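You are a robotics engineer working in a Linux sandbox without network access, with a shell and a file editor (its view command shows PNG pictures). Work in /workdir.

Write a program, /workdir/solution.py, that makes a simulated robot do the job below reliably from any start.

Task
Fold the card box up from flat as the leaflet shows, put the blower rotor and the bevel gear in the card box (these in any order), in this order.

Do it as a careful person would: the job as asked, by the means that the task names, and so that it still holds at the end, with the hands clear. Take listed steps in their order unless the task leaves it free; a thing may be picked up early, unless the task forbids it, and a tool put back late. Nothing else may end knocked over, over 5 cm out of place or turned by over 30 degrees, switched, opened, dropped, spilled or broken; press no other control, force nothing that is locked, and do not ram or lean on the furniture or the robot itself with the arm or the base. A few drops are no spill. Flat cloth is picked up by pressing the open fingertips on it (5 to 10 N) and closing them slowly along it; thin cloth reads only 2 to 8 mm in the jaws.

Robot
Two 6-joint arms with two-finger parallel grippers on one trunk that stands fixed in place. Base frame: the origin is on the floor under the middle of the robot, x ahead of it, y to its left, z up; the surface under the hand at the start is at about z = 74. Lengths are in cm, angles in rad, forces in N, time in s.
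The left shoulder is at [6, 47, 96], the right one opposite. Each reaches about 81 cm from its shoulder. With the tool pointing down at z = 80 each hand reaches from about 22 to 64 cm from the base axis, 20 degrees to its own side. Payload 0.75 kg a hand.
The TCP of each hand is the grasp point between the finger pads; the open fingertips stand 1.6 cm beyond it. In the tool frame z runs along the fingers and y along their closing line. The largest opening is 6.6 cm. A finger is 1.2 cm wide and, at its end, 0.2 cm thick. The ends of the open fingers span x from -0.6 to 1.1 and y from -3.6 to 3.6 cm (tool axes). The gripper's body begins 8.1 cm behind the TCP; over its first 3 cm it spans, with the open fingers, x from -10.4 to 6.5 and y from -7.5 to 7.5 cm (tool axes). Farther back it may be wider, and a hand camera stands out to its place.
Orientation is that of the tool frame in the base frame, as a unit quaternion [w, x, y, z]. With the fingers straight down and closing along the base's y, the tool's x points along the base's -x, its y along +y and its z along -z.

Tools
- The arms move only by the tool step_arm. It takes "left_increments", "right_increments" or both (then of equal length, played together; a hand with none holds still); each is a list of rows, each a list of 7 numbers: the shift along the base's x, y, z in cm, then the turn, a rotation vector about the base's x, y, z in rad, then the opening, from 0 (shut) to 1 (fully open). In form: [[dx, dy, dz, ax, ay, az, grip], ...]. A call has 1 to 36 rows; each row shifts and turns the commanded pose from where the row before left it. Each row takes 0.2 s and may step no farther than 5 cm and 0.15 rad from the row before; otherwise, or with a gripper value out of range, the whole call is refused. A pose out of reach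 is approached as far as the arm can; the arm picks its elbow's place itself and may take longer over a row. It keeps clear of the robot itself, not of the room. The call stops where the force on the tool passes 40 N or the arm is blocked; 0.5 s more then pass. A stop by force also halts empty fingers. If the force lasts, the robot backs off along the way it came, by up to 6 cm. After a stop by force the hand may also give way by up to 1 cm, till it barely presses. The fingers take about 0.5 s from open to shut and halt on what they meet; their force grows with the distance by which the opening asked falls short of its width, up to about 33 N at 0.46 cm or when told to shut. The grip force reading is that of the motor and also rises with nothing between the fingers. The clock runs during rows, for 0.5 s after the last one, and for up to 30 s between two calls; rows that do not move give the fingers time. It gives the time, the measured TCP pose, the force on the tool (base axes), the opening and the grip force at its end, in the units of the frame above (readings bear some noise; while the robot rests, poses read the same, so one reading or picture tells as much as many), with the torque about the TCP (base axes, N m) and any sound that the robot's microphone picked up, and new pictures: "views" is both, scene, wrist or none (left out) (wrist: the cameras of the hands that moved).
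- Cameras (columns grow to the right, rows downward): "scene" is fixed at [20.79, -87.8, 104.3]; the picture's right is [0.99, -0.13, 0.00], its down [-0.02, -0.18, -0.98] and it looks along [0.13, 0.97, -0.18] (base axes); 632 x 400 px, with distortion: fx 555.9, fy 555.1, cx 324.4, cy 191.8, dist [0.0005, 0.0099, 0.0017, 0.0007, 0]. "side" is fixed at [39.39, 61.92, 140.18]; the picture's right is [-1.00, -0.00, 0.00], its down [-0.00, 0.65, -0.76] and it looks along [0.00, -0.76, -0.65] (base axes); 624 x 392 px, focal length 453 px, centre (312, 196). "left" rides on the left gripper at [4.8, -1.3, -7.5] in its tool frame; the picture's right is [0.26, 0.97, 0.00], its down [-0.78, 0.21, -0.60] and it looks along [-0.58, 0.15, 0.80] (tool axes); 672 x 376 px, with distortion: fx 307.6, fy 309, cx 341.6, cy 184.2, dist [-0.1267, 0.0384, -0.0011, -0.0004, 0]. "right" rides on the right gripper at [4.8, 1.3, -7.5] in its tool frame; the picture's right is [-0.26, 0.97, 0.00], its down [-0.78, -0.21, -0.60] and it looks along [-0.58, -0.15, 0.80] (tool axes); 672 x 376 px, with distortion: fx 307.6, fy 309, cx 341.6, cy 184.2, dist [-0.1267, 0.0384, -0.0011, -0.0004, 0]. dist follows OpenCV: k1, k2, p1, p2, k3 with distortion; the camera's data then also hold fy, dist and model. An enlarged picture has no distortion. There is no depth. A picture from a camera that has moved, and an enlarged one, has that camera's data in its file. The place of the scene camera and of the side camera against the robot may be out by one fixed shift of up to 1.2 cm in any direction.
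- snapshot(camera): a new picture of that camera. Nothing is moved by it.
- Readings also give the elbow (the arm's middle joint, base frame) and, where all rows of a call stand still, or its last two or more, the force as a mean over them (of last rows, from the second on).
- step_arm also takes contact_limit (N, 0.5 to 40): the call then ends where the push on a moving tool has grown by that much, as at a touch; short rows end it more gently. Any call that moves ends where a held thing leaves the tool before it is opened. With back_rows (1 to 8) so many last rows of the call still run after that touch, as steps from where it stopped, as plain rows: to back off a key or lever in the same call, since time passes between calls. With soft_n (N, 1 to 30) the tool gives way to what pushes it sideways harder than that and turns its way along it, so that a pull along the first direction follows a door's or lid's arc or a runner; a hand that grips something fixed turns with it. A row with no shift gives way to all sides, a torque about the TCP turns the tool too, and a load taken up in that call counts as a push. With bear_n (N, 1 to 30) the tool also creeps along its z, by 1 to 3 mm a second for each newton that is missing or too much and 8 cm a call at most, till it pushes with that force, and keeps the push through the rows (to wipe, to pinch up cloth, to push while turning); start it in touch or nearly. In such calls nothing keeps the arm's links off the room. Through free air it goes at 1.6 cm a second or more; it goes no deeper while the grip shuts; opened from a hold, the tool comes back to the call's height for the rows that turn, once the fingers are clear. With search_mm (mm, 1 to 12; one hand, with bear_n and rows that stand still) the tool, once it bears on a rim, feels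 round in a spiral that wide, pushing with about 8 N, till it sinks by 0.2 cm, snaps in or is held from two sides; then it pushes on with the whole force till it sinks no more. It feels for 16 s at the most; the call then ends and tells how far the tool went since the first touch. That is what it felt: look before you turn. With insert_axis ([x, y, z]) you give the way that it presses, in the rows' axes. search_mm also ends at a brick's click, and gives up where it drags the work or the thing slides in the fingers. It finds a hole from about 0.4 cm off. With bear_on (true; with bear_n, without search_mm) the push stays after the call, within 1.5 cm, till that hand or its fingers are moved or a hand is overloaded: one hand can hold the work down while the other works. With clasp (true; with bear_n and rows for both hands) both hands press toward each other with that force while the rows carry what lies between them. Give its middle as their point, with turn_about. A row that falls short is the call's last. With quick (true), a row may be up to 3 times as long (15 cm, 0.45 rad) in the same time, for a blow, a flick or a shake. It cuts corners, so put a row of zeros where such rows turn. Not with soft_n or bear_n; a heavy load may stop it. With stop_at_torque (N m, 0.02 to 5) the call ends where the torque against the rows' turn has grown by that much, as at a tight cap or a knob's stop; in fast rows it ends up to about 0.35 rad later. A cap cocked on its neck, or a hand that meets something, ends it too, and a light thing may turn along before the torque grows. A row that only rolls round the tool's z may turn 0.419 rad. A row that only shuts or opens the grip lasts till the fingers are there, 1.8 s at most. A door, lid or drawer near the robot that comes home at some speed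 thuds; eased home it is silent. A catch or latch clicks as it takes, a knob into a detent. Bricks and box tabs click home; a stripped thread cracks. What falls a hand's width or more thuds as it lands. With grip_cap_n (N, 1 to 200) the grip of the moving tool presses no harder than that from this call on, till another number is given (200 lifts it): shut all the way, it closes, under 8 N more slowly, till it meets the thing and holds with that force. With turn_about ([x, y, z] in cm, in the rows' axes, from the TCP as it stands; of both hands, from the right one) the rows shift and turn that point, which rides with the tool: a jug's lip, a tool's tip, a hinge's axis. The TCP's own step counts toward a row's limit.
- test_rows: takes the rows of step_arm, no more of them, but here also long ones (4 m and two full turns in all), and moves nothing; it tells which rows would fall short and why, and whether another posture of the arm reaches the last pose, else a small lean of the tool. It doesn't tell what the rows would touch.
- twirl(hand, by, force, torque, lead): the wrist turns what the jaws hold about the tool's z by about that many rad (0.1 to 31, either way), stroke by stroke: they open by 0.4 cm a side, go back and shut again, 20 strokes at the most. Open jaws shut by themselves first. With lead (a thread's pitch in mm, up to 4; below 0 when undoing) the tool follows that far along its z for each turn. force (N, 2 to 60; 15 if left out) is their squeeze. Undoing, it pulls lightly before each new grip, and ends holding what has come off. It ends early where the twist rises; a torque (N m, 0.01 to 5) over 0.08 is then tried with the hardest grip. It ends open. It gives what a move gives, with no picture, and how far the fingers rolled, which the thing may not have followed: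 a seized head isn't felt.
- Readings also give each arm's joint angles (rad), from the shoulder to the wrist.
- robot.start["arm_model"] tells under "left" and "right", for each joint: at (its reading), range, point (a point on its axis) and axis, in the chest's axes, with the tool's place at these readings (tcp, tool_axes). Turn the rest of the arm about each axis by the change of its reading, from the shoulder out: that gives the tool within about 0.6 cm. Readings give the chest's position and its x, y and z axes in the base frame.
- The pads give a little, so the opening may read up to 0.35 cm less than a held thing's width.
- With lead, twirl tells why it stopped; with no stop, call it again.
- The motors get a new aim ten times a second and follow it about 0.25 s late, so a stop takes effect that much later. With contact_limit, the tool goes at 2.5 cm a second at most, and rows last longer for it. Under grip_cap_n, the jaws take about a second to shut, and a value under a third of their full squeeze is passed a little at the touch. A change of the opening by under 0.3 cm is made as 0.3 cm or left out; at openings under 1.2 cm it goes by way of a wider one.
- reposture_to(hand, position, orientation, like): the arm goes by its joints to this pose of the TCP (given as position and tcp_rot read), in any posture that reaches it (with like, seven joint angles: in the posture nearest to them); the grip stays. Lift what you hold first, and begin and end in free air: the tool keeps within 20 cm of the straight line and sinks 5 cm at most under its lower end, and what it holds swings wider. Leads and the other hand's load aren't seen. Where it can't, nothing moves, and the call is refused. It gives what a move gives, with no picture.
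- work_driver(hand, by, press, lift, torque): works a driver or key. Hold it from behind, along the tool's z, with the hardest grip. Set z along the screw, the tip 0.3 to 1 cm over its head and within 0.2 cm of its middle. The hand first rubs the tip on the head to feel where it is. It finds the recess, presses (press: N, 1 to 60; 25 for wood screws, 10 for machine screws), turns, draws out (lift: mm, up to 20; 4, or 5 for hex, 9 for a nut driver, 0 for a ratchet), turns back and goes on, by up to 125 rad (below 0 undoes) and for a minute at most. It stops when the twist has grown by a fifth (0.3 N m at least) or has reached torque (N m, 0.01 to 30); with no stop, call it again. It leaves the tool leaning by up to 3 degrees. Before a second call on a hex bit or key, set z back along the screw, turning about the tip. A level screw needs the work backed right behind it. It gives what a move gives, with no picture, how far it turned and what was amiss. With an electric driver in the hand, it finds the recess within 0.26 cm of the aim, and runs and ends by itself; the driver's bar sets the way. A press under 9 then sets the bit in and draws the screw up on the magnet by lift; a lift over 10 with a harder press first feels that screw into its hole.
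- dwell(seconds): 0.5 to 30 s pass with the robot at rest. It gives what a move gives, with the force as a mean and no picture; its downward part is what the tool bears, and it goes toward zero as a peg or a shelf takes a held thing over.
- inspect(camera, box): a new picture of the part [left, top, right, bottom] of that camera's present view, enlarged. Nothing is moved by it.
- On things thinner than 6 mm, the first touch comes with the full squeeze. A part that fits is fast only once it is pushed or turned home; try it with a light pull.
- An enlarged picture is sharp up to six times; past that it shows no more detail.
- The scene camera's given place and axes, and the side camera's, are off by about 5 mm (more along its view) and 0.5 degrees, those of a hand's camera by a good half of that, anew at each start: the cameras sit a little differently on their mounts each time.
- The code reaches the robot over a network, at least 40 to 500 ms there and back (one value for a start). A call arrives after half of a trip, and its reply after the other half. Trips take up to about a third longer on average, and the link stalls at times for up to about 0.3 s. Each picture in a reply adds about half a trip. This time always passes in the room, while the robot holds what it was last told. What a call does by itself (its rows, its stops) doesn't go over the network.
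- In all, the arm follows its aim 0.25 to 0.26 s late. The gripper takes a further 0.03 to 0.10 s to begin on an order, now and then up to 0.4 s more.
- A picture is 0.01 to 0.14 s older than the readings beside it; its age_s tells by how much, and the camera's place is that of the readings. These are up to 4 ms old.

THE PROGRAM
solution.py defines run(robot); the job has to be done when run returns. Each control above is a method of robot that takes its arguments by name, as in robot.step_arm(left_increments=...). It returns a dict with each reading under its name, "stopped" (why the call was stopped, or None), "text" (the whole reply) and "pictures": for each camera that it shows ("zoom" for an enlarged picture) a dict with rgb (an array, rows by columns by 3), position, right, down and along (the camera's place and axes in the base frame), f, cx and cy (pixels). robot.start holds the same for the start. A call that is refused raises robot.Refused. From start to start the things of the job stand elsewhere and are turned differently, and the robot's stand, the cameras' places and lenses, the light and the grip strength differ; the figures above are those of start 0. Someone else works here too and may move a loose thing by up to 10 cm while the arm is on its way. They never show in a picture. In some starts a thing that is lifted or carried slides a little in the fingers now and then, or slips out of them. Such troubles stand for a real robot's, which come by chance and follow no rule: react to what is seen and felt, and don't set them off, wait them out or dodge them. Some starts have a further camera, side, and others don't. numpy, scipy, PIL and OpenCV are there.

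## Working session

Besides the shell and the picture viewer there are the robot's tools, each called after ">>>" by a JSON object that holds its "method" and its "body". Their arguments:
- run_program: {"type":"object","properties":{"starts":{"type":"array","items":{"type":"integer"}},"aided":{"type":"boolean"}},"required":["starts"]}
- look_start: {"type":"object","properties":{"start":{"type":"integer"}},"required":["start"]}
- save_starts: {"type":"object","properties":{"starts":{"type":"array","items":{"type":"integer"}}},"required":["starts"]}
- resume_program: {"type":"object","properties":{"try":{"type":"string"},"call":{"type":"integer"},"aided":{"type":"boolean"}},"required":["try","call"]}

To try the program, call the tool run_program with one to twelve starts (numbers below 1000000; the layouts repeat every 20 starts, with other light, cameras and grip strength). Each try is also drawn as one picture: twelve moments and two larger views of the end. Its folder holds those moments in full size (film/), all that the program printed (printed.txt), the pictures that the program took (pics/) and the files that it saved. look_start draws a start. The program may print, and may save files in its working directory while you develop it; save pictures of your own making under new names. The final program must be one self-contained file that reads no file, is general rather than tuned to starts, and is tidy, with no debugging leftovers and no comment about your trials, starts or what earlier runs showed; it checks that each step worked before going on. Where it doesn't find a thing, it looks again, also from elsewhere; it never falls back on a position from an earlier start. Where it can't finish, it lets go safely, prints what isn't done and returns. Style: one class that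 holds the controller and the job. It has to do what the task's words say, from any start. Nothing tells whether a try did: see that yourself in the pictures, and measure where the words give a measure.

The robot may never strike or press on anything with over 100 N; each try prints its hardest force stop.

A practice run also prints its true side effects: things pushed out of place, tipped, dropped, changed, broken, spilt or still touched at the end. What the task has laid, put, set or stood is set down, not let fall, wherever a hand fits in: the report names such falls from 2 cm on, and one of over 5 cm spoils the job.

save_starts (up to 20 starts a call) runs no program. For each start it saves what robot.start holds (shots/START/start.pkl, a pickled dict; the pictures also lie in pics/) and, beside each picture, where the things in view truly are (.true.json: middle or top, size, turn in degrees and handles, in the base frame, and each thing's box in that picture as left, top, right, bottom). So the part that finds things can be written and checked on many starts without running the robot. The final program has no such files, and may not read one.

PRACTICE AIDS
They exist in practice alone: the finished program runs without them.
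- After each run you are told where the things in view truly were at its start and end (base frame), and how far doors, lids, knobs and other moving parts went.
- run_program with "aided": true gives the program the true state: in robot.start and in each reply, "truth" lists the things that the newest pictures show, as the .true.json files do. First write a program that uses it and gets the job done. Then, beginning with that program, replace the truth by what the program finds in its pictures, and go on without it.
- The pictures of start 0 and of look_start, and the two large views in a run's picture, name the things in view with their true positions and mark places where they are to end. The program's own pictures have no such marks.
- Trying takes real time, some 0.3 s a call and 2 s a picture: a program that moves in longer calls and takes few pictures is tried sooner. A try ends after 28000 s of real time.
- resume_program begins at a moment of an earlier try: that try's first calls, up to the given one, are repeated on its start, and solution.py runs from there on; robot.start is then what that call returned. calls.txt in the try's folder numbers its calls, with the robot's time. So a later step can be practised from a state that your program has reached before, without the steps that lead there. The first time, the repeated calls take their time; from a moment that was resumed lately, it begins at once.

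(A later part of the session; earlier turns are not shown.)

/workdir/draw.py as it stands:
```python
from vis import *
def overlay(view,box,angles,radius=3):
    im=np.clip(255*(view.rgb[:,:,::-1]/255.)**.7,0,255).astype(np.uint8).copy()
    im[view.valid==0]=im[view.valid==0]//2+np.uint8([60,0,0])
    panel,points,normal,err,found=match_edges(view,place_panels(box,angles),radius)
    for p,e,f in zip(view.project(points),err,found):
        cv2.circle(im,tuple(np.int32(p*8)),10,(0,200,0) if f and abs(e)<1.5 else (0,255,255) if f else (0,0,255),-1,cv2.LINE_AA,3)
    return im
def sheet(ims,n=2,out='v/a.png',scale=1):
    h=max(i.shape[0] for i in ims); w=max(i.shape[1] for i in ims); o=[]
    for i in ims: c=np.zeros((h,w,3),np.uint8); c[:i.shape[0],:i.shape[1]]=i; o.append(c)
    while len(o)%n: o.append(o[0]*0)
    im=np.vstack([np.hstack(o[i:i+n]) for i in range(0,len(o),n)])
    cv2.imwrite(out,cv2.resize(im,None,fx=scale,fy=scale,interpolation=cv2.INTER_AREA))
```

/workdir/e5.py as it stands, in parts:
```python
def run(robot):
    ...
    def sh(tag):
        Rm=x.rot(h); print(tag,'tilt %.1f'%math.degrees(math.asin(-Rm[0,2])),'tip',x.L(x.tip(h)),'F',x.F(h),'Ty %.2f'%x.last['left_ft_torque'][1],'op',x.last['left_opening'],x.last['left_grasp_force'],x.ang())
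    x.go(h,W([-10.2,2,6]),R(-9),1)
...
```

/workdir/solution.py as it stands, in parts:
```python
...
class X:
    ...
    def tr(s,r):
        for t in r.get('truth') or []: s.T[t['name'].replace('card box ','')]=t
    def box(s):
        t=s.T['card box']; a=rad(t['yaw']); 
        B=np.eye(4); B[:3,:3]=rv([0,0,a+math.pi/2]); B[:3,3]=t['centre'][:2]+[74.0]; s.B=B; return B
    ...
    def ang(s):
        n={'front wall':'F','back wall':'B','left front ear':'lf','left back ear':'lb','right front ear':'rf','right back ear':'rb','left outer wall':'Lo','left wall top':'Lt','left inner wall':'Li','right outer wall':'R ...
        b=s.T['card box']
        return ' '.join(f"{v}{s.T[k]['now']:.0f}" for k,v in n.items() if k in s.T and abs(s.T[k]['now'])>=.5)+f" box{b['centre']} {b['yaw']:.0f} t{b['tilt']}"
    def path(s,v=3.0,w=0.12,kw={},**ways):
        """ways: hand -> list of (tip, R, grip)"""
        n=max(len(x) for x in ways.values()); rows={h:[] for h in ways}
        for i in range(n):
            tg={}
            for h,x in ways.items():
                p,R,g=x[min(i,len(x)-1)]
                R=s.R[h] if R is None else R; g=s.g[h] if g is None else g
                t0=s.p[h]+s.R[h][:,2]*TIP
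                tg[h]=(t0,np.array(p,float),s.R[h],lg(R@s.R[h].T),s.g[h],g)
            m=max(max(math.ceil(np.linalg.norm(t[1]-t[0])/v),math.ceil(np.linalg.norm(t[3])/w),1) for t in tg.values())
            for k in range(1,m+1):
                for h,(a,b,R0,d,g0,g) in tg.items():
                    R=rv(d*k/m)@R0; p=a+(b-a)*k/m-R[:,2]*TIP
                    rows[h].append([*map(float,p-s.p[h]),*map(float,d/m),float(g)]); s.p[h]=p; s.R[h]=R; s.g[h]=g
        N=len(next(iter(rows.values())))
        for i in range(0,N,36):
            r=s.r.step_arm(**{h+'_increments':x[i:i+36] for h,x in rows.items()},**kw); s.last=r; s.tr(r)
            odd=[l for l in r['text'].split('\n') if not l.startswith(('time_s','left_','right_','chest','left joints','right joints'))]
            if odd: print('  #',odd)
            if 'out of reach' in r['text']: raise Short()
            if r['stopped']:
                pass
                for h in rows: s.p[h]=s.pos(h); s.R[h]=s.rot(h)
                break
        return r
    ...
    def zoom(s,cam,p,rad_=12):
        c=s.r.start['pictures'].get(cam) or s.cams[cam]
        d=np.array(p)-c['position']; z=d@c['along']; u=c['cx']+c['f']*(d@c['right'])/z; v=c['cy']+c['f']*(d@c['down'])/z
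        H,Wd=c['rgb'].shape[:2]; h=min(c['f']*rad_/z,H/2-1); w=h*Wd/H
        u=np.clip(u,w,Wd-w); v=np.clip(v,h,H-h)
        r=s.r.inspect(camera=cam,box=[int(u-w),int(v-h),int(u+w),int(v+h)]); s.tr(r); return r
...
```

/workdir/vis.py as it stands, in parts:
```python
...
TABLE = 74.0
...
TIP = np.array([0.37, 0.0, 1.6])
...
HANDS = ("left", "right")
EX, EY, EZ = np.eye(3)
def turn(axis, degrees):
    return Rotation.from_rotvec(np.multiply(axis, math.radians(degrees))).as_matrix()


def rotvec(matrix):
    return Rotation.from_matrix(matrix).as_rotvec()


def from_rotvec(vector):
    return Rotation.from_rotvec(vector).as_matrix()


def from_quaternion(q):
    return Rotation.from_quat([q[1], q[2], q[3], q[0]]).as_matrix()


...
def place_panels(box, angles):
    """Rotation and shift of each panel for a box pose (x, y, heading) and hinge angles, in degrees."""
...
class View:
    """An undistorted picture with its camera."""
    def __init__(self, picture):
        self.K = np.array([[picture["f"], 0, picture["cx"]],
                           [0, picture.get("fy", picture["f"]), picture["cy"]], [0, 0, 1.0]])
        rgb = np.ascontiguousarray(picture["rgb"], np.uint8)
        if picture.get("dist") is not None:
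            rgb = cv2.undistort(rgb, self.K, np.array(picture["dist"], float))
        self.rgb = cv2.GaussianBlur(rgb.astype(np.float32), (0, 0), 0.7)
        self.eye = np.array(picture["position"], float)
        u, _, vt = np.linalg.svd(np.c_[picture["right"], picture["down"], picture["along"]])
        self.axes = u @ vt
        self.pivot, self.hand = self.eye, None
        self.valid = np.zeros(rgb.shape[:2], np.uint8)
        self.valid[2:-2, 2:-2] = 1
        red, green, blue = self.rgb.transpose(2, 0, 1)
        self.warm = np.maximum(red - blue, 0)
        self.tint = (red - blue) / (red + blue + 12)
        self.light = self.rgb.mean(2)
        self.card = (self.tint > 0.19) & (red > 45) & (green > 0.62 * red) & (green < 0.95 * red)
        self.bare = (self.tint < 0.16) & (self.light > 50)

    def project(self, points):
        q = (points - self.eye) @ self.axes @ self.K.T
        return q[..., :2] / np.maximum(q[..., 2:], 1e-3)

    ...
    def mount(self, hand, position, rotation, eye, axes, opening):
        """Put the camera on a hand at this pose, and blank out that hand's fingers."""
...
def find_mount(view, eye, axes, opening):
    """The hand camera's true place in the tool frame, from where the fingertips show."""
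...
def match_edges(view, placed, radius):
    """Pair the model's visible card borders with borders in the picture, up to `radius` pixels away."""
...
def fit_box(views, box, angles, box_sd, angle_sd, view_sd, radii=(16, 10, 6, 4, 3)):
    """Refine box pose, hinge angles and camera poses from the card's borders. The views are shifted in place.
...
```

View /workdir/v/a.png

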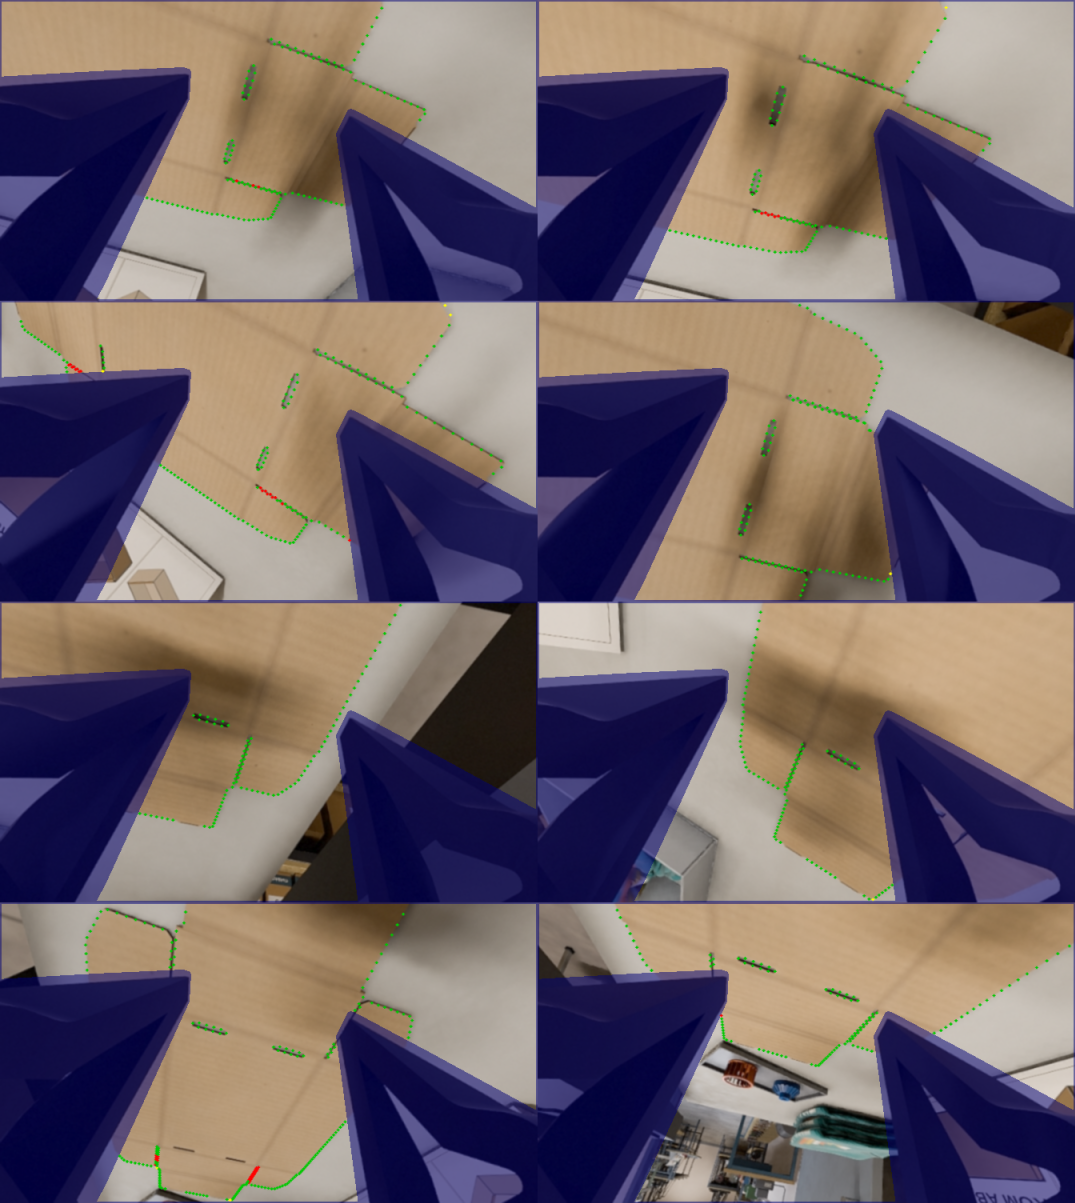

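```bash
cd /workdir && cat > ctl.py <<'F'


DOWN = np.diag([-1.0, 1.0, -1.0])


class Trouble(Exception):
    """A step did not work."""


class Control:
    def __init__(self, robot):
        self.robot = robot
        self.reading = robot.start
        self.aim, self.grip, self.offset, self.twist, self.camera, self.doubt = {}, {}, {}, {}, {}, {}
        self.box, self.angles = np.zeros(3), np.zeros(13)
        for hand, side in zip(HANDS, (-1, 1)):
            self.aim[hand] = self.read(hand)
            self.grip[hand] = 1.0
            self.offset[hand], self.twist[hand], self.doubt[hand] = np.zeros(3), np.eye(3), (0.5, 4.0)
            view = View(robot.start["pictures"][hand])
            axes = self.read(hand)[1].T @ view.axes
            self.camera[hand] = find_mount(view, np.array([4.8, 1.3 * side, -7.5]), axes, self.opening(hand)), axes

    def note(self, *words):
        pass

    # ---- Where things are ----

    def read(self, hand):
        return np.array(self.reading[hand + "_position"], float), from_quaternion(self.reading[hand + "_tcp_rot"])

    def corrected(self, hand, pose):
        return pose[0] + pose[1] @ TIP + self.offset[hand], self.twist[hand] @ pose[1]

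    def pose(self, hand):
        """The point between the fingertips and the tool's axes, as they truly are."""
        return self.corrected(hand, self.read(hand))

    def target(self, hand):
        """The same for the pose that the hand was last sent to."""
        return self.corrected(hand, self.aim[hand])

    def opening(self, hand):
        return float(self.reading[hand + "_opening"])

    def force(self, hand):
        return np.array(self.reading[hand + "_ft_force"], float)

    def frame(self):
        return turn(EZ, self.box[2])

    def world(self, point):
        return self.frame() @ np.asarray(point, float) + [self.box[0], self.box[1], TABLE]

    def local(self, point):
        return self.frame().T @ (point - [self.box[0], self.box[1], TABLE])

    # ---- Moving ----

    def move(self, speed=3.0, spin=0.12, **ways):
        """Send hands through lists of (fingertip point, tool axes, grip); None keeps what was."""
        options = {k: ways.pop(k) for k in list(ways) if k not in HANDS}
        rows = {hand: [] for hand in ways}
        for leg in range(max(map(len, ways.values()))):
            legs = {}
            for hand, way in ways.items():
                point, axes, grip = way[min(leg, len(way) - 1)]
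                start, start_axes = self.target(hand)
                shift = np.zeros(3) if point is None else point - start
                swing = np.zeros(3) if axes is None else rotvec(axes @ start_axes.T)
                self.grip[hand] = self.grip[hand] if grip is None else float(np.clip(grip, 0, 1))
                legs[hand] = start - self.offset[hand], shift, self.aim[hand][1], self.twist[hand].T @ swing
            count = max(max(math.ceil(np.linalg.norm(shift) / speed), math.ceil(np.linalg.norm(swing) / spin), 1)
                        for _, shift, _, swing in legs.values())
            for k in range(1, count + 1):
                for hand, (start, shift, axes, swing) in legs.items():
                    axes = from_rotvec(swing * k / count) @ axes
                    position = start + shift * k / count - axes @ TIP
                    rows[hand].append([*map(float, position - self.aim[hand][0]), *map(float, swing / count), self.grip[hand]])
                    self.aim[hand] = position, axes
        for first in range(0, max(map(len, rows.values())), 36):
            self.reading = self.robot.step_arm(**{hand + "_increments": r[first:first + 36] for hand, r in rows.items()}, **options)
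            self.heard(self.reading)
            if self.reading["stopped"] or "out of reach" in self.reading["text"] or "bear_n" in options:
                for hand in rows:
                    self.aim[hand] = self.read(hand)
                return not self.reading["stopped"] and "out of reach" not in self.reading["text"]
        return True

    def heard(self, reply):
        pass

    def go(self, hand, point=None, axes=None, grip=None, **options):
        return self.move(**{hand: [(point, axes, grip)]}, **options)

    def nudge(self, hand, shift, **options):
        return self.go(hand, self.target(hand)[0] + shift, **options)

    def settle(self, hand, point, axes=None, tolerance=0.15, tries=3, weights=(1, 1, 1)):
        """Work the joints' friction and sag out of the hand's place."""
        for _ in range(tries):
            now, now_axes = self.pose(hand)
            miss = (point - now) * weights
            swing = np.zeros(3) if axes is None else rotvec(axes @ now_axes.T)
            if np.linalg.norm(miss) < tolerance and np.linalg.norm(swing) < 0.012:
                return
            aim, aim_axes = self.target(hand)
            self.go(hand, aim + miss, from_rotvec(swing) @ aim_axes)

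    def press(self, hand, newtons, most=5.0):
        """Go down until the hand bears on something with about this force."""
        gone = 0.0
        while self.force(hand)[2] < newtons and gone < most:
            step = float(np.clip((newtons - max(self.force(hand)[2], 0)) / 25, 0.15, 0.7))
            self.nudge(hand, -step * EZ)
            gone += step

    # ---- Looking ----

    def hand_view(self, hand, picture=None):
        view = View(picture or self.robot.snapshot(camera=hand)["pictures"][hand])
        point, axes = self.pose(hand)
        view.mount(hand, point - axes @ TIP, axes, *self.camera[hand], self.opening(hand))
        return view

    def look(self, hand, box_sd=(0.5, 0.5, 2), loose=None):
        """Update the box's pose, the loose hinges' angles and the hand's own error from its camera."""
        view = self.hand_view(hand)
        point, axes = view.pivot.copy(), view.axes.copy()
        angle_sd = np.zeros(13)
        for hinge, sd in (loose or {}).items():
            angle_sd[hinge] = sd
        self.before_fit(view, box_sd, angle_sd)
        self.box, self.angles, spread, share, count = fit_box(
            [view], self.box, self.angles, box_sd, angle_sd, [self.doubt[hand]], (40, 30, 20, 14, 10, 6, 4, 3))
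        self.offset[hand] = self.offset[hand] + view.pivot - point
        self.twist[hand] = view.axes @ axes.T @ self.twist[hand]
        self.doubt[hand] = (0.3, 1.0)
        self.after_fit(view, share, count)
        return share, count
F
cat > dbg.py <<'F'


import pickle, traceback
np.set_printoptions(precision=2,suppress=True,linewidth=200)
_log=open('log.txt','w')
def log(*a):
    _log.write(' '.join(('%.2f'%b if isinstance(b,float) else str(b)) for b in a)+'\n'); _log.flush()
NAMES=['card box','front wall','back wall','right front ear','left front ear','right back ear','left back ear','right outer wall','right wall top','right inner wall','left outer wall','left wall top','left inner wall']
SHORT='b F B rf lf rb lb Ro Rt Ri Lo Lt Li'.split()
def overlay(view,box,angles,radius=3):
    im=np.clip(255*(view.rgb[:,:,::-1]/255.)**.7,0,255).astype(np.uint8).copy()
    panel,points,normal,err,found=match_edges(view,place_panels(box,angles),radius)
    for p,e,f in zip(view.project(points),err,found):
        cv2.circle(im,tuple(np.int32(p*8)),8,(0,200,0) if f and abs(e)<1.5 else (0,255,255) if f else (0,0,255),-1,cv2.LINE_AA,3)
    return im
class Dbg(Control):
    def __init__(s,robot):
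        s.T={}; s.n=0; s.heard(robot.start); Control.__init__(s,robot)
    def heard(s,r):
        for t in r.get('truth') or []: s.T[t['name'].replace('card box ','')]=t
        odd=[l for l in r['text'].split('\n') if l and not l.startswith(('time_s','left_','right_','chest','left joints','right joints'))]
        if odd and r is not getattr(getattr(s,'robot',None),'start',r): log('  #',odd)
    def note(s,*w): log(*w)
    def tbox(s): b=s.T['card box']; return np.array([*b['centre'][:2],b['yaw']+90])
    def tang(s): return np.array([0]+[s.T[n]['now'] if n in s.T else np.nan for n in NAMES[1:]])
    def cheat(s,box=True):
        if box: s.box=s.tbox()
        a=s.tang(); s.angles=np.where(np.isnan(a),s.angles,a)
    def ang(s):
        if not s.T: return ''
        return ' '.join(f'{n}{a:.0f}' for n,a in zip(SHORT,s.tang()) if abs(a)>=.5)+f" box{s.tbox()} t{s.T['card box']['tilt']}"
    def show(s,h,tag=''):
        p,R=s.pose(h); z=s.frame().T@R[:,2]
        log(tag,f"t{s.reading['time_s']:.0f}",h[0],s.local(p),'lean %.1f %.1f'%tuple(np.degrees(np.arctan2(-z[:2],-z[2]))),'F',(s.frame().T@s.force(h)).round(),'op %.1f/%.0f'%(s.opening(h),s.reading[h+'_grasp_force']),'|',s.ang())
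    def before_fit(s,view,box_sd,angle_sd):
        s.n+=1
        pickle.dump(dict(K=view.K,eye=view.eye,axes=view.axes,pivot=view.pivot,hand=view.hand,rgb=view.rgb.astype(np.uint8),valid=view.valid,box=s.box,angles=s.angles,box_sd=box_sd,angle_sd=angle_sd,truth=(s.tbox(),s.tang()) if s.T else None),open(f'look{s.n:03d}.pkl','wb'))
    def after_fit(s,view,share,count):
        h=view.hand
        log(f' look{s.n}',h[0],'%.2f'%share,count,'box',s.box,'d',s.offset[h],'w',np.degrees(rotvec(s.twist[h])).round(1),' '.join(f'{n}{a:.0f}' for n,a in zip(SHORT,s.angles) if abs(a)>=.5))
        cv2.imwrite(f'fit{s.n:03d}.jpg',overlay(view,s.box,s.angles))
    def zoom(s,cam,p,r=12):
        c=s.robot.start['pictures'].get(cam) or CAMS[cam]
        d=np.array(p)-c['position']; z=d@c['along']; u=c['cx']+c['f']*(d@c['right'])/z; v=c['cy']+c['f']*(d@c['down'])/z
        H,W=c['rgb'].shape[:2]; h=min(c['f']*r/z,H/2-1); w=h*W/H; u=np.clip(u,w,W-w); v=np.clip(v,h,H-h)
        q=s.robot.inspect(camera=cam,box=[int(u-w),int(v-h),int(u+w),int(v+h)]); s.heard(q); s.n+=1
        cv2.imwrite(f'fit{s.n:03d}.jpg',np.clip(255*(q['pictures']['zoom']['rgb'][:,:,::-1]/255.)**.7,0,255).astype(np.uint8))
def run(robot):
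    try: run_(robot)
    except Exception: log(traceback.format_exc()[-700:])
F
cat > mk.sh <<'F'
#!/bin/bash
cd /workdir; cat vis.py ctl.py dbg.py $@ > solution.py; python3 -m py_compile solution.py; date
F
cat > last.sh <<'F'
#!/bin/bash
# last.sh [cols] [scale] [picture numbers...]
cd /workdir; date; d=${D:-$(ls -d runs/* | tail -1)}; echo $d; cat $d/log.txt | cut -c1-220 | tail -${N:-90}
python3 - $d $@ <<'P'
import sys,glob,cv2,numpy as np
from draw import sheet
d=sys.argv[1]; n=int(sys.argv[2]) if len(sys.argv)>2 else 2; sc=float(sys.argv[3]) if len(sys.argv)>3 else 1
fs=sorted(glob.glob(d+'/fit*.jpg'))
if len(sys.argv)>4: fs=[f for f in fs if int(f[-7:-4]) in map(int,sys.argv[4:])]
ims=[cv2.putText(cv2.imread(f),f[-7:-4],(3,20),0,.7,(255,255,0),2) for f in fs[-12:]]
sheet(ims or [np.zeros((9,9,3),np.uint8)],n,scale=sc)
P
F
cat > e8.py <<'F'
def run_(robot):
    x=Dbg(robot); x.cheat(); W=x.world; h='left'; s=-1
    def R(t): return x.frame()@turn(-s*EY,t)@turn(EZ,90)@DOWN
    x.go(h,W([s*10.2,2,7]),R(-4),1); x.look(h,(.1,.1,.3))
    P=lambda z: W([s*(12.9+.6-3.3),2,z])
    x.go(h,P(1.5),R(-4)); x.settle(h,P(1.0),R(-4)); x.look(h,(.1,.1,.3)); x.settle(h,P(.8),R(-4)); x.show(h,'above')
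    x.press(h,20); x.look(h,(.2,.2,1)); x.show(h,'down')
    op=6.6; c,A=x.target(h); ax=x.frame()@(-s*EY)
    for t in range(1,8):
        op-=.32; c=c+x.frame()@[s*.16,0,0]
        x.go(h,c,turn(ax,t*.8)@A,op/6.6); x.show(h,t)
    x.look(h,(.5,.5,1),{1:3})
    hinge=W([s*6.65,2,.15]); c,A=x.target(h)
    for t in range(3,46,6):
        x.go(h,hinge+turn(ax,t)@(c-hinge),turn(ax,t)@A); x.show(h,t)
    x.cheat(False); x.look(h,(.5,.5,1),{1:10})
    x.go(h,grip=1); x.nudge(h,5*EZ); x.show(h,'rel')
F
./mk.sh e8.py
```

```text
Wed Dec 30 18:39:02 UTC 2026
```

>>> {"method": "run_program", "body": {"starts": [6], "aided": true}}

```text
start 6: the program ran to its end; ended at 29 s after 32 calls; force stops 0; side effects: none; picture: runs/022_start6/film.png
truly, at the start (base frame, cm): card box middle [42.0, 9.5, 74.1], turned -93.0 degrees; blower rotor middle [34.2, -25.7, 75.7], turned -148.0 degrees; card box inside top [42.4, 9.5, 74.3], turned -93.0 degrees; bevel gear middle [38.4, -32.5, 75.6], turned -148.0 degrees; card box front wall middle [32.2, 10.1, 74.1], turned to 0.0 degrees (shut 90.0, open 0.0); card box right inner wall middle [40.8, -11.4, 74.1], turned to 0.0 degrees (shut 90.0, open 0.0); order tray middle [36.3, -29.1, 74.6], turned -148.0 degrees; card box right front ear middle [31.5, -3.4, 74.1], turned to 0.0 degrees (shut 90.0, open 0.0); card box right wall top middle [41.0, -7.9, 74.1], turned to 0.0 degrees (shut 90.0, open 0.0); card box right outer wall middle [41.2, -4.5, 74.1], turned to 0.0 degrees (shut 90.0, open 0.0); card box back wall middle [51.8, 9.0, 74.1], turned to 0.0 degrees (shut 90.0, open 0.0); card box left front ear middle [33.1, 23.5, 74.1], turned to 0.0 degrees (shut 90.0, open 0.0); card box left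 outer wall middle [42.8, 23.5, 74.1], turned to 0.0 degrees (shut 90.0, open 0.0); card box right back ear middle [50.9, -4.5, 74.1], turned to 0.0 degrees (shut 90.0, open 0.0); card box left wall top middle [43.0, 27.0, 74.1], turned to 0.0 degrees (shut 90.0, open 0.0); card box left back ear middle [52.4, 22.4, 74.1], turned to 0.0 degrees (shut 90.0, open 0.0)
truly, at the end (base frame, cm): card box middle [40.4, 9.7, 74.2], turned -93.0 degrees; blower rotor middle [34.2, -25.7, 75.7], turned -148.0 degrees; card box inside top [40.8, 9.6, 74.3], turned -93.0 degrees; bevel gear middle [38.4, -32.5, 75.6], turned -148.0 degrees; card box front wall middle [30.6, 10.2, 74.1], turned to -0.0 degrees (shut 90.0, open 0.0); card box left front ear middle [31.6, 23.7, 74.2], turned to 0.0 degrees (shut 90.0, open 0.0); card box left outer wall middle [41.3, 23.6, 74.2], turned to 0.2 degrees (shut 90.0, open 0.0); card box right front ear middle [29.9, -3.2, 74.2], turned to 0.0 degrees (shut 90.0, open 0.0); card box left wall top middle [41.5, 27.1, 74.2], turned to -0.0 degrees (shut 90.0, open 0.0); card box right outer wall middle [39.6, -4.3, 74.2], turned to 0.0 degrees (shut 90.0, open 0.0); card box back wall middle [50.2, 9.1, 74.2], turned to 0.0 degrees (shut 90.0, open 0.0); card box left inner wall middle [41.7, 30.5, 74.2], turned to -0.0 degrees (shut 90.0, open 0.0); card box left back ear middle [50.9, 22.5, 74.2], turned to 0.0 degrees (shut 90.0, open 0.0); card box right wall top middle [39.4, -7.8, 74.2], turned to 0.0 degrees (shut 90.0, open 0.0); card box right back ear middle [49.3, -4.4, 74.2], turned to 0.0 degrees (shut 90.0, open 0.0); card box right inner wall middle [39.2, -11.2, 74.2], turned to -0.0 degrees (shut 90.0, open 0.0)
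truly, parts that move: card box front wall turns from 90 (shut) to 0 (open) degrees: 0 at the start, 0 to 1.2 on the way, -0 at the end; card box right inner wall turns from 90 (shut) to 0 (open) degrees: 0 at the start, 0 to 0 on the way, -0 at the end; card box right front ear turns from 90 (shut) to 0 (open) degrees: 0 at the start, 0 to 0 on the way, 0 at the end; card box right wall top turns from 90 (shut) to 0 (open) degrees: 0 at the start, 0 to 0 on the way, 0 at the end; card box right outer wall turns from 90 (shut) to 0 (open) degrees: 0 at the start, 0 to 0.1 on the way, 0 at the end; card box back wall turns from 90 (shut) to 0 (open) degrees: 0 at the start, 0 to 0 on the way, 0 at the end; card box left front ear turns from 90 (shut) to 0 (open) degrees: 0 at the start, 0 to 0 on the way, 0 at the end; card box left outer wall turns from 90 (shut) to 0 (open) degrees: 0 at the start, 0 to 0.3 on the way, 0.2 at the end
```

```bash
cd /workdir && ./last.sh 2 .8
```

```text
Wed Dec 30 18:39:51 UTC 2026
runs/022_start6
 look1 l 0.97 85 box [41.98  9.48 -2.94] d [ 0.62  0.61 -0.05] w [ 3.2 -1.3 -1.2] 
 look2 l 0.97 75 box [41.99  9.48 -2.92] d [ 0.51  0.53 -0.17] w [ 3.2 -0.8 -1.7] 
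above t8 l [-10.09   1.98   0.75] lean -3.9 -0.0 F [-1.  1. -1.] op 6.6/0 |  box[42.   9.5 -3. ] t0
 look3 l 0.99 69 box [42.   9.5 -2.9] d [ 0.48  0.5  -0.21] w [ 3.5 -0.7 -1.8] 
down t12 l [-9.99  1.76  0.23] lean -4.1 0.1 F [-7.  8. 21.] op 6.6/0 |  box[42.   9.5 -3. ] t0
1 t13 l [-10.1    1.77   0.18] lean -3.7 0.2 F [-6.  7. 21.] op 6.3/2 |  box[42.   9.5 -3. ] t0
2 t14 l [-10.26   1.79   0.16] lean -3.1 0.1 F [-9.  9. 21.] op 6.0/3 |  box[42.   9.5 -3. ] t0
3 t15 l [-10.04   1.67   0.2 ] lean -2.3 0.7 F [-6.  8. 17.] op 5.6/0 |  box[42.   9.5 -3. ] t0
4 t16 l [-10.03   1.67   0.21] lean -2.2 0.4 F [-5.  7. 17.] op 5.6/8 |  box[42.   9.5 -3. ] t0
5 t18 l [-10.02   1.63   0.3 ] lean -1.1 0.7 F [-4.  6. 18.] op 5.5/16 | F1 box[42.   9.5 -3. ] t0
6 t19 l [-9.99  1.59  0.34] lean -0.6 1.1 F [-1.  5. 14.] op 4.8/2 |  box[42.2  9.4 -3. ] t0
7 t20 l [-9.89  1.52  0.35] lean -0.1 1.1 F [-0.  4. 16.] op 4.4/1 |  box[42.1  9.4 -3. ] t0
 look4 l 1.00 63 box [42.18  9.46 -2.69] d [ 0.42  0.52 -0.22] w [ 3.6 -0.7 -2. ] 
3 t21 l [-10.09   1.6    0.46] lean 2.6 1.2 F [ 2.  3. 12.] op 4.4/2 |  box[42.1  9.4 -3. ] t0
9 t22 l [-10.47   1.63   0.69] lean 8.7 1.2 F [ 1.  2. 10.] op 4.4/1 |  box[41.7  9.4 -3. ] t0
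15 t23 l [-10.89   1.68   0.94] lean 15.2 0.8 F [-1.  3.  9.] op 4.4/1 |  box[41.2  9.5 -3. ] t0
21 t24 l [-11.2    1.74   1.14] lean 21.8 0.6 F [-2.  3.  6.] op 4.4/0 |  box[40.8  9.6 -3. ] t0
27 t24 l [-11.49   1.87   1.39] lean 28.0 -0.1 F [-4.  4.  3.] op 4.4/0 |  box[40.4  9.7 -4. ] t0
33 t25 l [-11.58   1.96   1.62] lean 34.2 -0.3 F [-4.  4.  2.] op 4.4/0 |  box[40.3  9.7 -3. ] t0
39 t26 l [-11.41   1.85   2.09] lean 40.5 -0.4 F [-6.  4.  2.] op 4.4/0 |  box[40.3  9.7 -3. ] t0
45 t27 l [-11.28   1.89   2.48] lean 46.3 -0.3 F [-6.  4.  3.] op 4.4/0 |  box[40.3  9.7 -3. ] t0
 look5 l 0.97 60 box [41.16  9.46 -2.21] d [ 0.78  0.52 -0.35] w [ 3.9 -0.8 -2.3] F-2
rel t29 l [-9.83  2.08  6.18] lean 47.2 -2.0 F [ 5. -4. -3.] op 6.5/0 |  box[40.4  9.7 -3. ] t0
```

View /workdir/v/a.png

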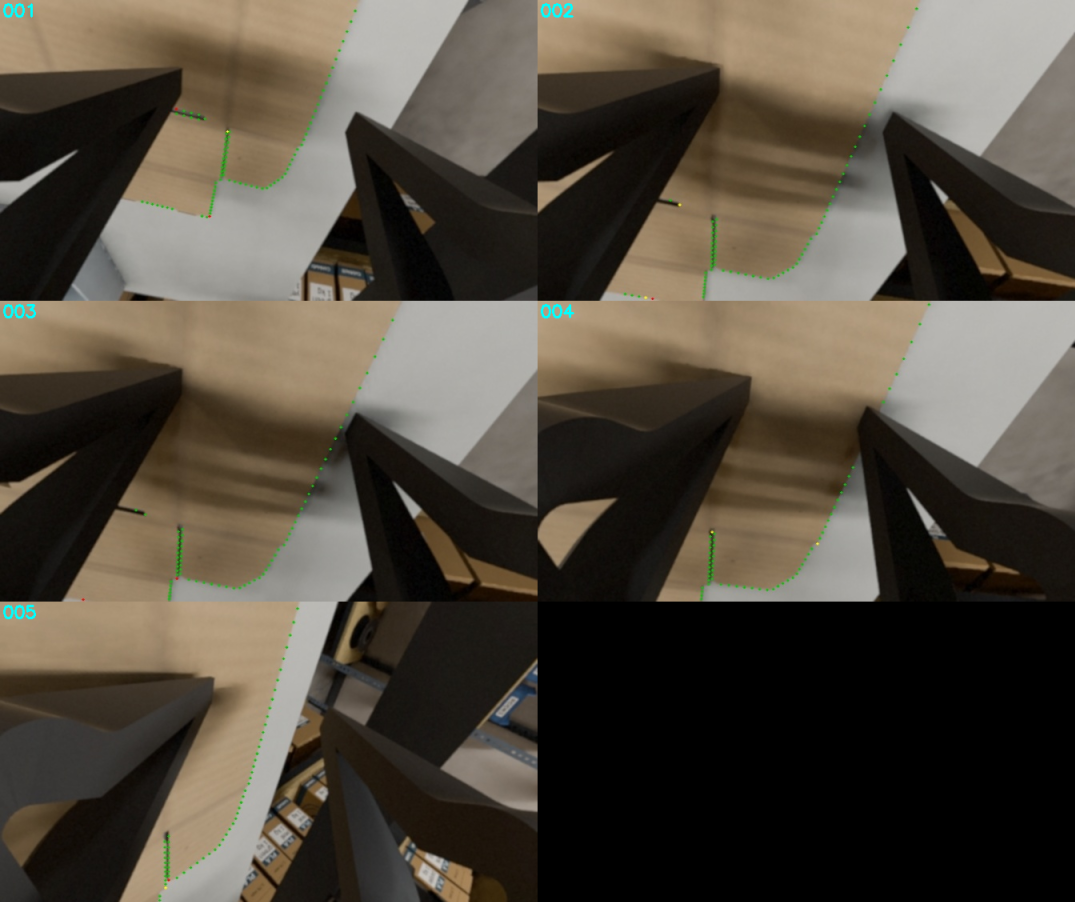

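```bash
cd /workdir && cat > e8.py <<'F'
def p1(x,h,hinge,out,length,yaw,idx,cap=10,N=20,top=45):
    W=x.world; out=np.array(out,float); hinge=np.array([*hinge,0.]); axl=np.cross(out,EZ)
    def R(t): return x.frame()@turn(axl,t)@turn(EZ,yaw)@DOWN
    P=lambda z: W(hinge+out*(length+.5-3.3)+z*EZ)
    x.go(h,P(7),R(-4),1); x.look(h,(1,1,2))
    x.go(h,P(1.5),R(-4)); x.settle(h,P(1.0),R(-4)); x.look(h,(.2,.2,.5)); x.settle(h,P(.8),R(-4)); x.show(h,'above')
    x.press(h,N); x.show(h,'down')
    op=6.6; c,A=x.target(h); ax=x.frame()@axl; o=x.frame()@out
    for t in range(1,8):
        op-=.31; c=c+o*.1; A=turn(ax,.5)@A
        x.go(h,c,A,op/6.6,grip_cap_n=cap); x.show(h,t)
        if x.reading[h+'_grasp_force']>cap*.6 and x.opening(h)>op+.08: break
    x.go(h,grip=(x.opening(h)-.6)/6.6); x.show(h,'sq')
    H=W(hinge+.15*EZ); c,A=x.target(h)
    for t in (2,5,10,17,25,35,45):
        x.go(h,H+turn(ax,t)@(c-H),turn(ax,t)@A); x.show(h,t)
        if t>=10 and x.tang()[idx]<2: break
    x.go(h,grip=1); x.nudge(h,7*EZ); x.show(h,'rel'); x.cheat()
def run_(robot):
    x=Dbg(robot); x.cheat()
    p1(x,'left',(-6.65,2),(-1,0,0),6.25,90,1)
    p1(x,'left',(0,17.8),(0,1,0),5.97,0,12)
    p1(x,'left',(6.65,7),(1,0,0),6.25,90,2,cap=7)
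F
./mk.sh e8.py
```

```text
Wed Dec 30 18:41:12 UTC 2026
```

>>> {"method": "run_program", "body": {"starts": [6], "aided": true}}

```text
start 6: the program ran to its end; ended at 95 s after 83 calls; force stops 0; side effects: none; picture: runs/023_start6/film.png
truly, at the start (base frame, cm): card box middle [42.0, 9.5, 74.1], turned -93.0 degrees; blower rotor middle [34.2, -25.7, 75.7], turned -148.0 degrees; card box inside top [42.4, 9.5, 74.3], turned -93.0 degrees; bevel gear middle [38.4, -32.5, 75.6], turned -148.0 degrees; card box front wall middle [32.2, 10.1, 74.1], turned to 0.0 degrees (shut 90.0, open 0.0); card box right inner wall middle [40.8, -11.4, 74.1], turned to 0.0 degrees (shut 90.0, open 0.0); order tray middle [36.3, -29.1, 74.6], turned -148.0 degrees; card box right front ear middle [31.5, -3.4, 74.1], turned to 0.0 degrees (shut 90.0, open 0.0); card box right wall top middle [41.0, -7.9, 74.1], turned to 0.0 degrees (shut 90.0, open 0.0); card box right outer wall middle [41.2, -4.5, 74.1], turned to 0.0 degrees (shut 90.0, open 0.0); card box back wall middle [51.8, 9.0, 74.1], turned to 0.0 degrees (shut 90.0, open 0.0); card box left front ear middle [33.1, 23.5, 74.1], turned to 0.0 degrees (shut 90.0, open 0.0); card box left outer wall middle [42.8, 23.5, 74.1], turned to 0.0 degrees (shut 90.0, open 0.0); card box right back ear middle [50.9, -4.5, 74.1], turned to 0.0 degrees (shut 90.0, open 0.0); card box left wall top middle [43.0, 27.0, 74.1], turned to 0.0 degrees (shut 90.0, open 0.0); card box left back ear middle [52.4, 22.4, 74.1], turned to 0.0 degrees (shut 90.0, open 0.0)
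truly, at the end (base frame, cm): card box middle [43.7, 9.1, 74.2], turned -92.0 degrees; blower rotor middle [34.2, -25.7, 75.7], turned -148.0 degrees; card box inside top [44.1, 9.1, 74.3], turned -92.0 degrees; bevel gear middle [38.4, -32.5, 75.6], turned -148.0 degrees; card box left back ear middle [53.9, 22.2, 74.2], turned to 0.4 degrees (shut 90.0, open 0.0); card box back wall middle [53.5, 8.7, 74.2], turned to 0.0 degrees (shut 90.0, open 0.0); card box left outer wall middle [44.2, 23.1, 74.2], turned to 0.0 degrees (shut 90.0, open 0.0); card box left wall top middle [44.4, 26.6, 74.2], turned to -0.1 degrees (shut 90.0, open 0.0); box leaflet middle [69.1, 10.2, 87.3], turned -82.0 degrees; card box left inner wall middle [44.5, 30.0, 74.2], turned to 0.1 degrees (shut 90.0, open 0.0); card box left front ear middle [34.5, 23.0, 74.2], turned to 0.0 degrees (shut 90.0, open 0.0); card box front wall middle [33.8, 9.5, 74.2], turned to -0.0 degrees (shut 90.0, open 0.0); card box right back ear middle [52.8, -4.7, 74.2], turned to 0.0 degrees (shut 90.0, open 0.0); card box right outer wall middle [43.1, -4.9, 74.2], turned to 0.0 degrees (shut 90.0, open 0.0); card box right wall top middle [42.9, -8.3, 74.2], turned to 0.0 degrees (shut 90.0, open 0.0); card box right inner wall middle [42.8, -11.8, 74.2], turned to 0.0 degrees (shut 90.0, open 0.0)
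truly, parts that move: card box front wall turns from 90 (shut) to 0 (open) degrees: 0 at the start, 0 to 4.7 on the way, -0 at the end; card box right inner wall turns from 90 (shut) to 0 (open) degrees: 0 at the start, 0 to 0 on the way, 0 at the end; card box right front ear turns from 90 (shut) to 0 (open) degrees: 0 at the start, 0 to 0.1 on the way, 0.1 at the end; card box right wall top turns from 90 (shut) to 0 (open) degrees: 0 at the start, 0 to 0 on the way, 0 at the end; card box right outer wall turns from 90 (shut) to 0 (open) degrees: 0 at the start, 0 to 0.1 on the way, 0 at the end; card box back wall turns from 90 (shut) to 0 (open) degrees: 0 at the start, 0 to 0 on the way, 0 at the end; card box left front ear turns from 90 (shut) to 0 (open) degrees: 0 at the start, 0 to 0.1 on the way, 0 at the end; card box left outer wall turns from 90 (shut) to 0 (open) degrees: 0 at the start, 0 to 0.1 on the way, 0 at the end
```

```bash
cd /workdir && ./last.sh 2 .8
```

```text
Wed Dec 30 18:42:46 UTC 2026
runs/023_start6
 look1 l 0.99 87 box [41.5   8.99 -2.36] d [ 0.12  0.13 -0.11] w [ 3.2 -1.1 -0.7] 
 look2 l 0.99 76 box [41.54  9.04 -2.34] d [ 0.03  0.02 -0.21] w [ 3.3 -0.6 -1.1] 
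above t9 l [-10.08   2.03   0.66] lean -3.8 -0.1 F [ 2. -3. -2.] op 6.6/0 |  box[42.   9.5 -3. ] t0
down t12 l [-9.95  1.88  0.24] lean -4.3 0.6 F [-5.  7. 20.] op 6.6/0 |  box[42.   9.5 -3. ] t0
1 t14 l [-10.09   1.9    0.22] lean -4.2 0.3 F [-7.  9. 21.] op 6.3/1 |  box[42.   9.5 -3. ] t0
2 t15 l [-10.25   1.88   0.15] lean -3.8 0.4 F [-7.  9. 21.] op 6.0/2 |  box[42.   9.5 -3. ] t0
3 t16 l [-10.35   1.91   0.16] lean -3.3 0.5 F [-7.  8. 19.] op 5.8/2 |  box[42.   9.5 -3. ] t0
4 t17 l [-10.21   1.85   0.18] lean -2.9 0.6 F [-7.  8. 21.] op 5.4/0 |  box[41.9  9.5 -3. ] t0
5 t19 l [-10.12   1.76   0.21] lean -2.5 0.9 F [-3.  5. 18.] op 5.3/8 |  box[42.   9.4 -3. ] t0
sq t24 l [-10.1    1.74   0.21] lean -2.6 1.0 F [-4.  3. 17.] op 5.3/8 |  box[42.   9.4 -3. ] t0
2 t25 l [-10.05   1.71   0.35] lean -1.1 1.2 F [-5.  6. 17.] op 5.3/8 | F2 box[42.   9.4 -3. ] t0
5 t26 l [-10.03   1.69   0.48] lean 1.7 1.0 F [-3.  4. 16.] op 5.3/8 | F5 box[42.   9.4 -3. ] t0
10 t27 l [-9.93  1.69  0.67] lean 6.9 1.3 F [-0.  1. 10.] op 4.7/0 |  box[41.8  9.4 -3. ] t0
rel t30 l [-11.09   2.45   5.53] lean 9.1 -1.0 F [-0. -0. -4.] op 6.5/0 |  box[42.1  9.4 -3. ] t0
 look3 l 0.91 41 box [42.7   9.4  -2.68] d [-0.02  0.02 -0.29] w [ 3.4 -0.1 -1.4] 
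 look4 l 1.00 36 box [42.68  9.38 -2.59] d [ 0.03  0.07 -0.21] w [ 3.2  0.2 -1.6] 
above t39 l [ 0.02 20.96  0.73] lean -0.0 4.1 F [ 3. -0.  0.] op 6.5/0 |  box[42.1  9.4 -3. ] t0
down t42 l [ 0.1  20.92  0.16] lean -0.6 4.2 F [-6.  4. 22.] op 6.6/1 |  box[42.1  9.4 -3. ] t0
1 t43 l [ 0.13 21.06  0.15] lean -0.6 4.2 F [-5.  4. 22.] op 6.3/0 |  box[42.1  9.4 -3. ] t0
2 t45 l [ 0.12 21.17  0.1 ] lean -0.7 3.6 F [-7.  4. 20.] op 6.0/1 |  box[42.1  9.4 -3. ] t0
3 t46 l [ 0.1  21.34  0.04] lean -0.7 2.8 F [-8.  4. 20.] op 5.6/1 |  box[42.1  9.4 -3. ] t0
4 t47 l [ 0.08 21.47 -0.  ] lean -0.6 2.5 F [-6.  3. 19.] op 5.3/1 |  box[42.1  9.4 -3. ] t0
5 t49 l [ 0.08 21.47 -0.  ] lean -0.7 2.0 F [-6.  3. 19.] op 5.0/0 |  box[42.1  9.5 -3. ] t0
6 t50 l [ 0.1  21.39  0.02] lean -0.7 1.9 F [-8.  3. 17.] op 4.9/5 |  box[42.1  9.5 -3. ] t0
7 t51 l [ 0.09 21.38  0.04] lean -0.7 1.6 F [-6.  2. 17.] op 4.9/9 | Li1 box[42.1  9.5 -3. ] t0
sq t57 l [ 0.1  21.38  0.05] lean -0.7 1.5 F [-4.  3. 15.] op 4.9/9 | Li1 box[42.1  9.5 -3. ] t0
2 t58 l [ 0.04 21.33  0.17] lean -1.0 -0.7 F [-6.  2. 17.] op 4.9/9 | Li3 box[42.1  9.5 -3. ] t0
5 t59 l [-0.03 21.25  0.31] lean -0.9 -3.5 F [-6.  2. 16.] op 4.9/8 | Li6 box[42.1  9.5 -3. ] t0
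10 t60 l [-0.19 21.11  0.52] lean -0.6 -8.3 F [-7.  0. 13.] op 4.9/8 | Li10 box[42.1  9.5 -3. ] t0
17 t61 l [-0.39 21.56  0.49] lean -0.2 -16.0 F [-5. -0.  5.] op 4.3/0 |  box[42.2  9.9 -3. ] t0
rel t63 l [-0.71 22.28  6.13] lean 1.5 -17.0 F [ 0.  0. -3.] op 6.6/0 |  box[42.3  9.5 -3. ] t0
 look5 l 0.95 96 box [42.09  9.16 -4.03] d [ 0.05  0.1  -0.17] w [ 3.3  0.5 -1.4] 
 look6 l 0.99 70 box [42.14  9.19 -3.98] d [-0.06  0.03 -0.18] w [ 3.6  0.4 -1.6] 
above t73 l [9.96 7.09 0.61] lean 4.5 -0.1 F [-1.  0. -1.] op 6.6/0 |  box[42.3  9.5 -3. ] t0
down t81 l [10.73  6.8   0.16] lean 2.8 0.8 F [-14.   7.  21.] op 6.4/0 |  box[42.3  9.5 -3. ] t0
1 t82 l [10.75  6.79  0.12] lean 2.6 0.8 F [-13.   6.  22.] op 6.3/0 |  box[42.3  9.5 -3. ] t0
2 t83 l [11.3   6.66  0.2 ] lean 1.3 1.5 F [-5.  3. 19.] op 6.2/3 |  box[42.7  9.4 -4. ] t0
3 t84 l [11.3   6.59  0.21] lean 1.0 1.4 F [-11.   5.  21.] op 5.8/4 |  box[42.9  9.3 -4. ] t0
4 t85 l [11.48  6.47  0.26] lean 0.3 1.7 F [-2.  1. 20.] op 5.4/4 |  box[43.2  9.2 -4. ] t0
5 t86 l [11.5   6.44  0.27] lean 0.1 1.6 F [-6.  3. 22.] op 5.2/4 |  box[43.3  9.2 -4. ] t0
6 t87 l [11.64  6.33  0.3 ] lean -0.8 1.5 F [-1. -0. 20.] op 4.9/3 |  box[43.6  9.1 -4. ] t0
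7 t89 l [11.62  6.28  0.3 ] lean -1.1 1.4 F [-8.  4. 20.] op 4.5/3 |  box[43.7  9.  -4. ] t0
sq t90 l [11.78  6.12  0.36] lean -1.6 1.7 F [-6.  1. 20.] op 3.9/2 |  box[44.2  8.9 -4. ] t0
2 t91 l [11.81  6.14  0.44] lean -3.4 1.7 F [-2. -0. 20.] op 3.9/3 |  box[44.2  8.9 -5. ] t0
5 t92 l [11.92  6.13  0.55] lean -6.4 1.6 F [-2. -0. 19.] op 3.9/2 |  box[44.4  8.8 -4. ] t0
10 t92 l [12.03  6.15  0.75] lean -11.2 1.8 F [-2. -1. 17.] op 3.9/2 |  box[44.5  8.7 -4. ] t0
rel t95 l [11.19  7.37  4.44] lean -8.8 -0.4 F [-0. -0. -3.] op 6.5/0 |  box[43.7  9.1 -2. ] t0
```

```bash
cd /workdir && cat > e8.py <<'F'
def p1(x,h,hinge,out,length,yaw,idx,cap=10,N=20,top=45):
    W=x.world; out=np.array(out,float); hinge=np.array([*hinge,0.]); axl=np.cross(out,EZ)
    def R(t): return x.frame()@turn(axl,t)@turn(EZ,yaw)@DOWN
    P=lambda z: W(hinge+out*(length+.3-3.3)+z*EZ)
    x.go(h,P(7),R(-4),1); x.look(h,(.1,.1,.2))
    x.go(h,P(1.5),R(-4)); x.settle(h,P(1.0),R(-4)); x.look(h,(.2,.2,.5)); x.settle(h,P(.8),R(-4)); x.show(h,'above')
    x.press(h,N); x.show(h,'down')
    op=6.6; c,A=x.target(h); ax=x.frame()@axl; o=x.frame()@out
    Z=lambda: x.zoom('scene',W(hinge+out*(length-2)+.5*EZ),3.5)
    Z()
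    for t in range(1,8):
        op-=.31; c=c+o*.05; A=turn(ax,.5)@A
        x.go(h,c,A,op/6.6,grip_cap_n=cap); x.show(h,t)
        if x.reading[h+'_grasp_force']>cap*.5 and x.opening(h)>op+.08: break
    x.go(h,grip=(x.opening(h)-1.2)/6.6); x.show(h,'sq'); Z()
    H=W(hinge+.15*EZ); c,A=x.target(h)
    for t in (2,4,6,8,10,13,17,25,35,45):
        x.go(h,H+turn(ax,t)@(c-H),turn(ax,t)@A); x.show(h,t)
        if t in(4,8,13): Z()
        if t>=6 and x.tang()[idx]<2: break
    x.go(h,grip=1); x.nudge(h,7*EZ); x.show(h,'rel'); x.cheat()
def run_(robot):
    x=Dbg(robot); x.cheat()
    p1(x,'left',(-6.65,-2),(-1,0,0),6.25,90,1,cap=14,N=30)
F
./mk.sh e8.py
```

```text
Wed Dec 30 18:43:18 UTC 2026
```

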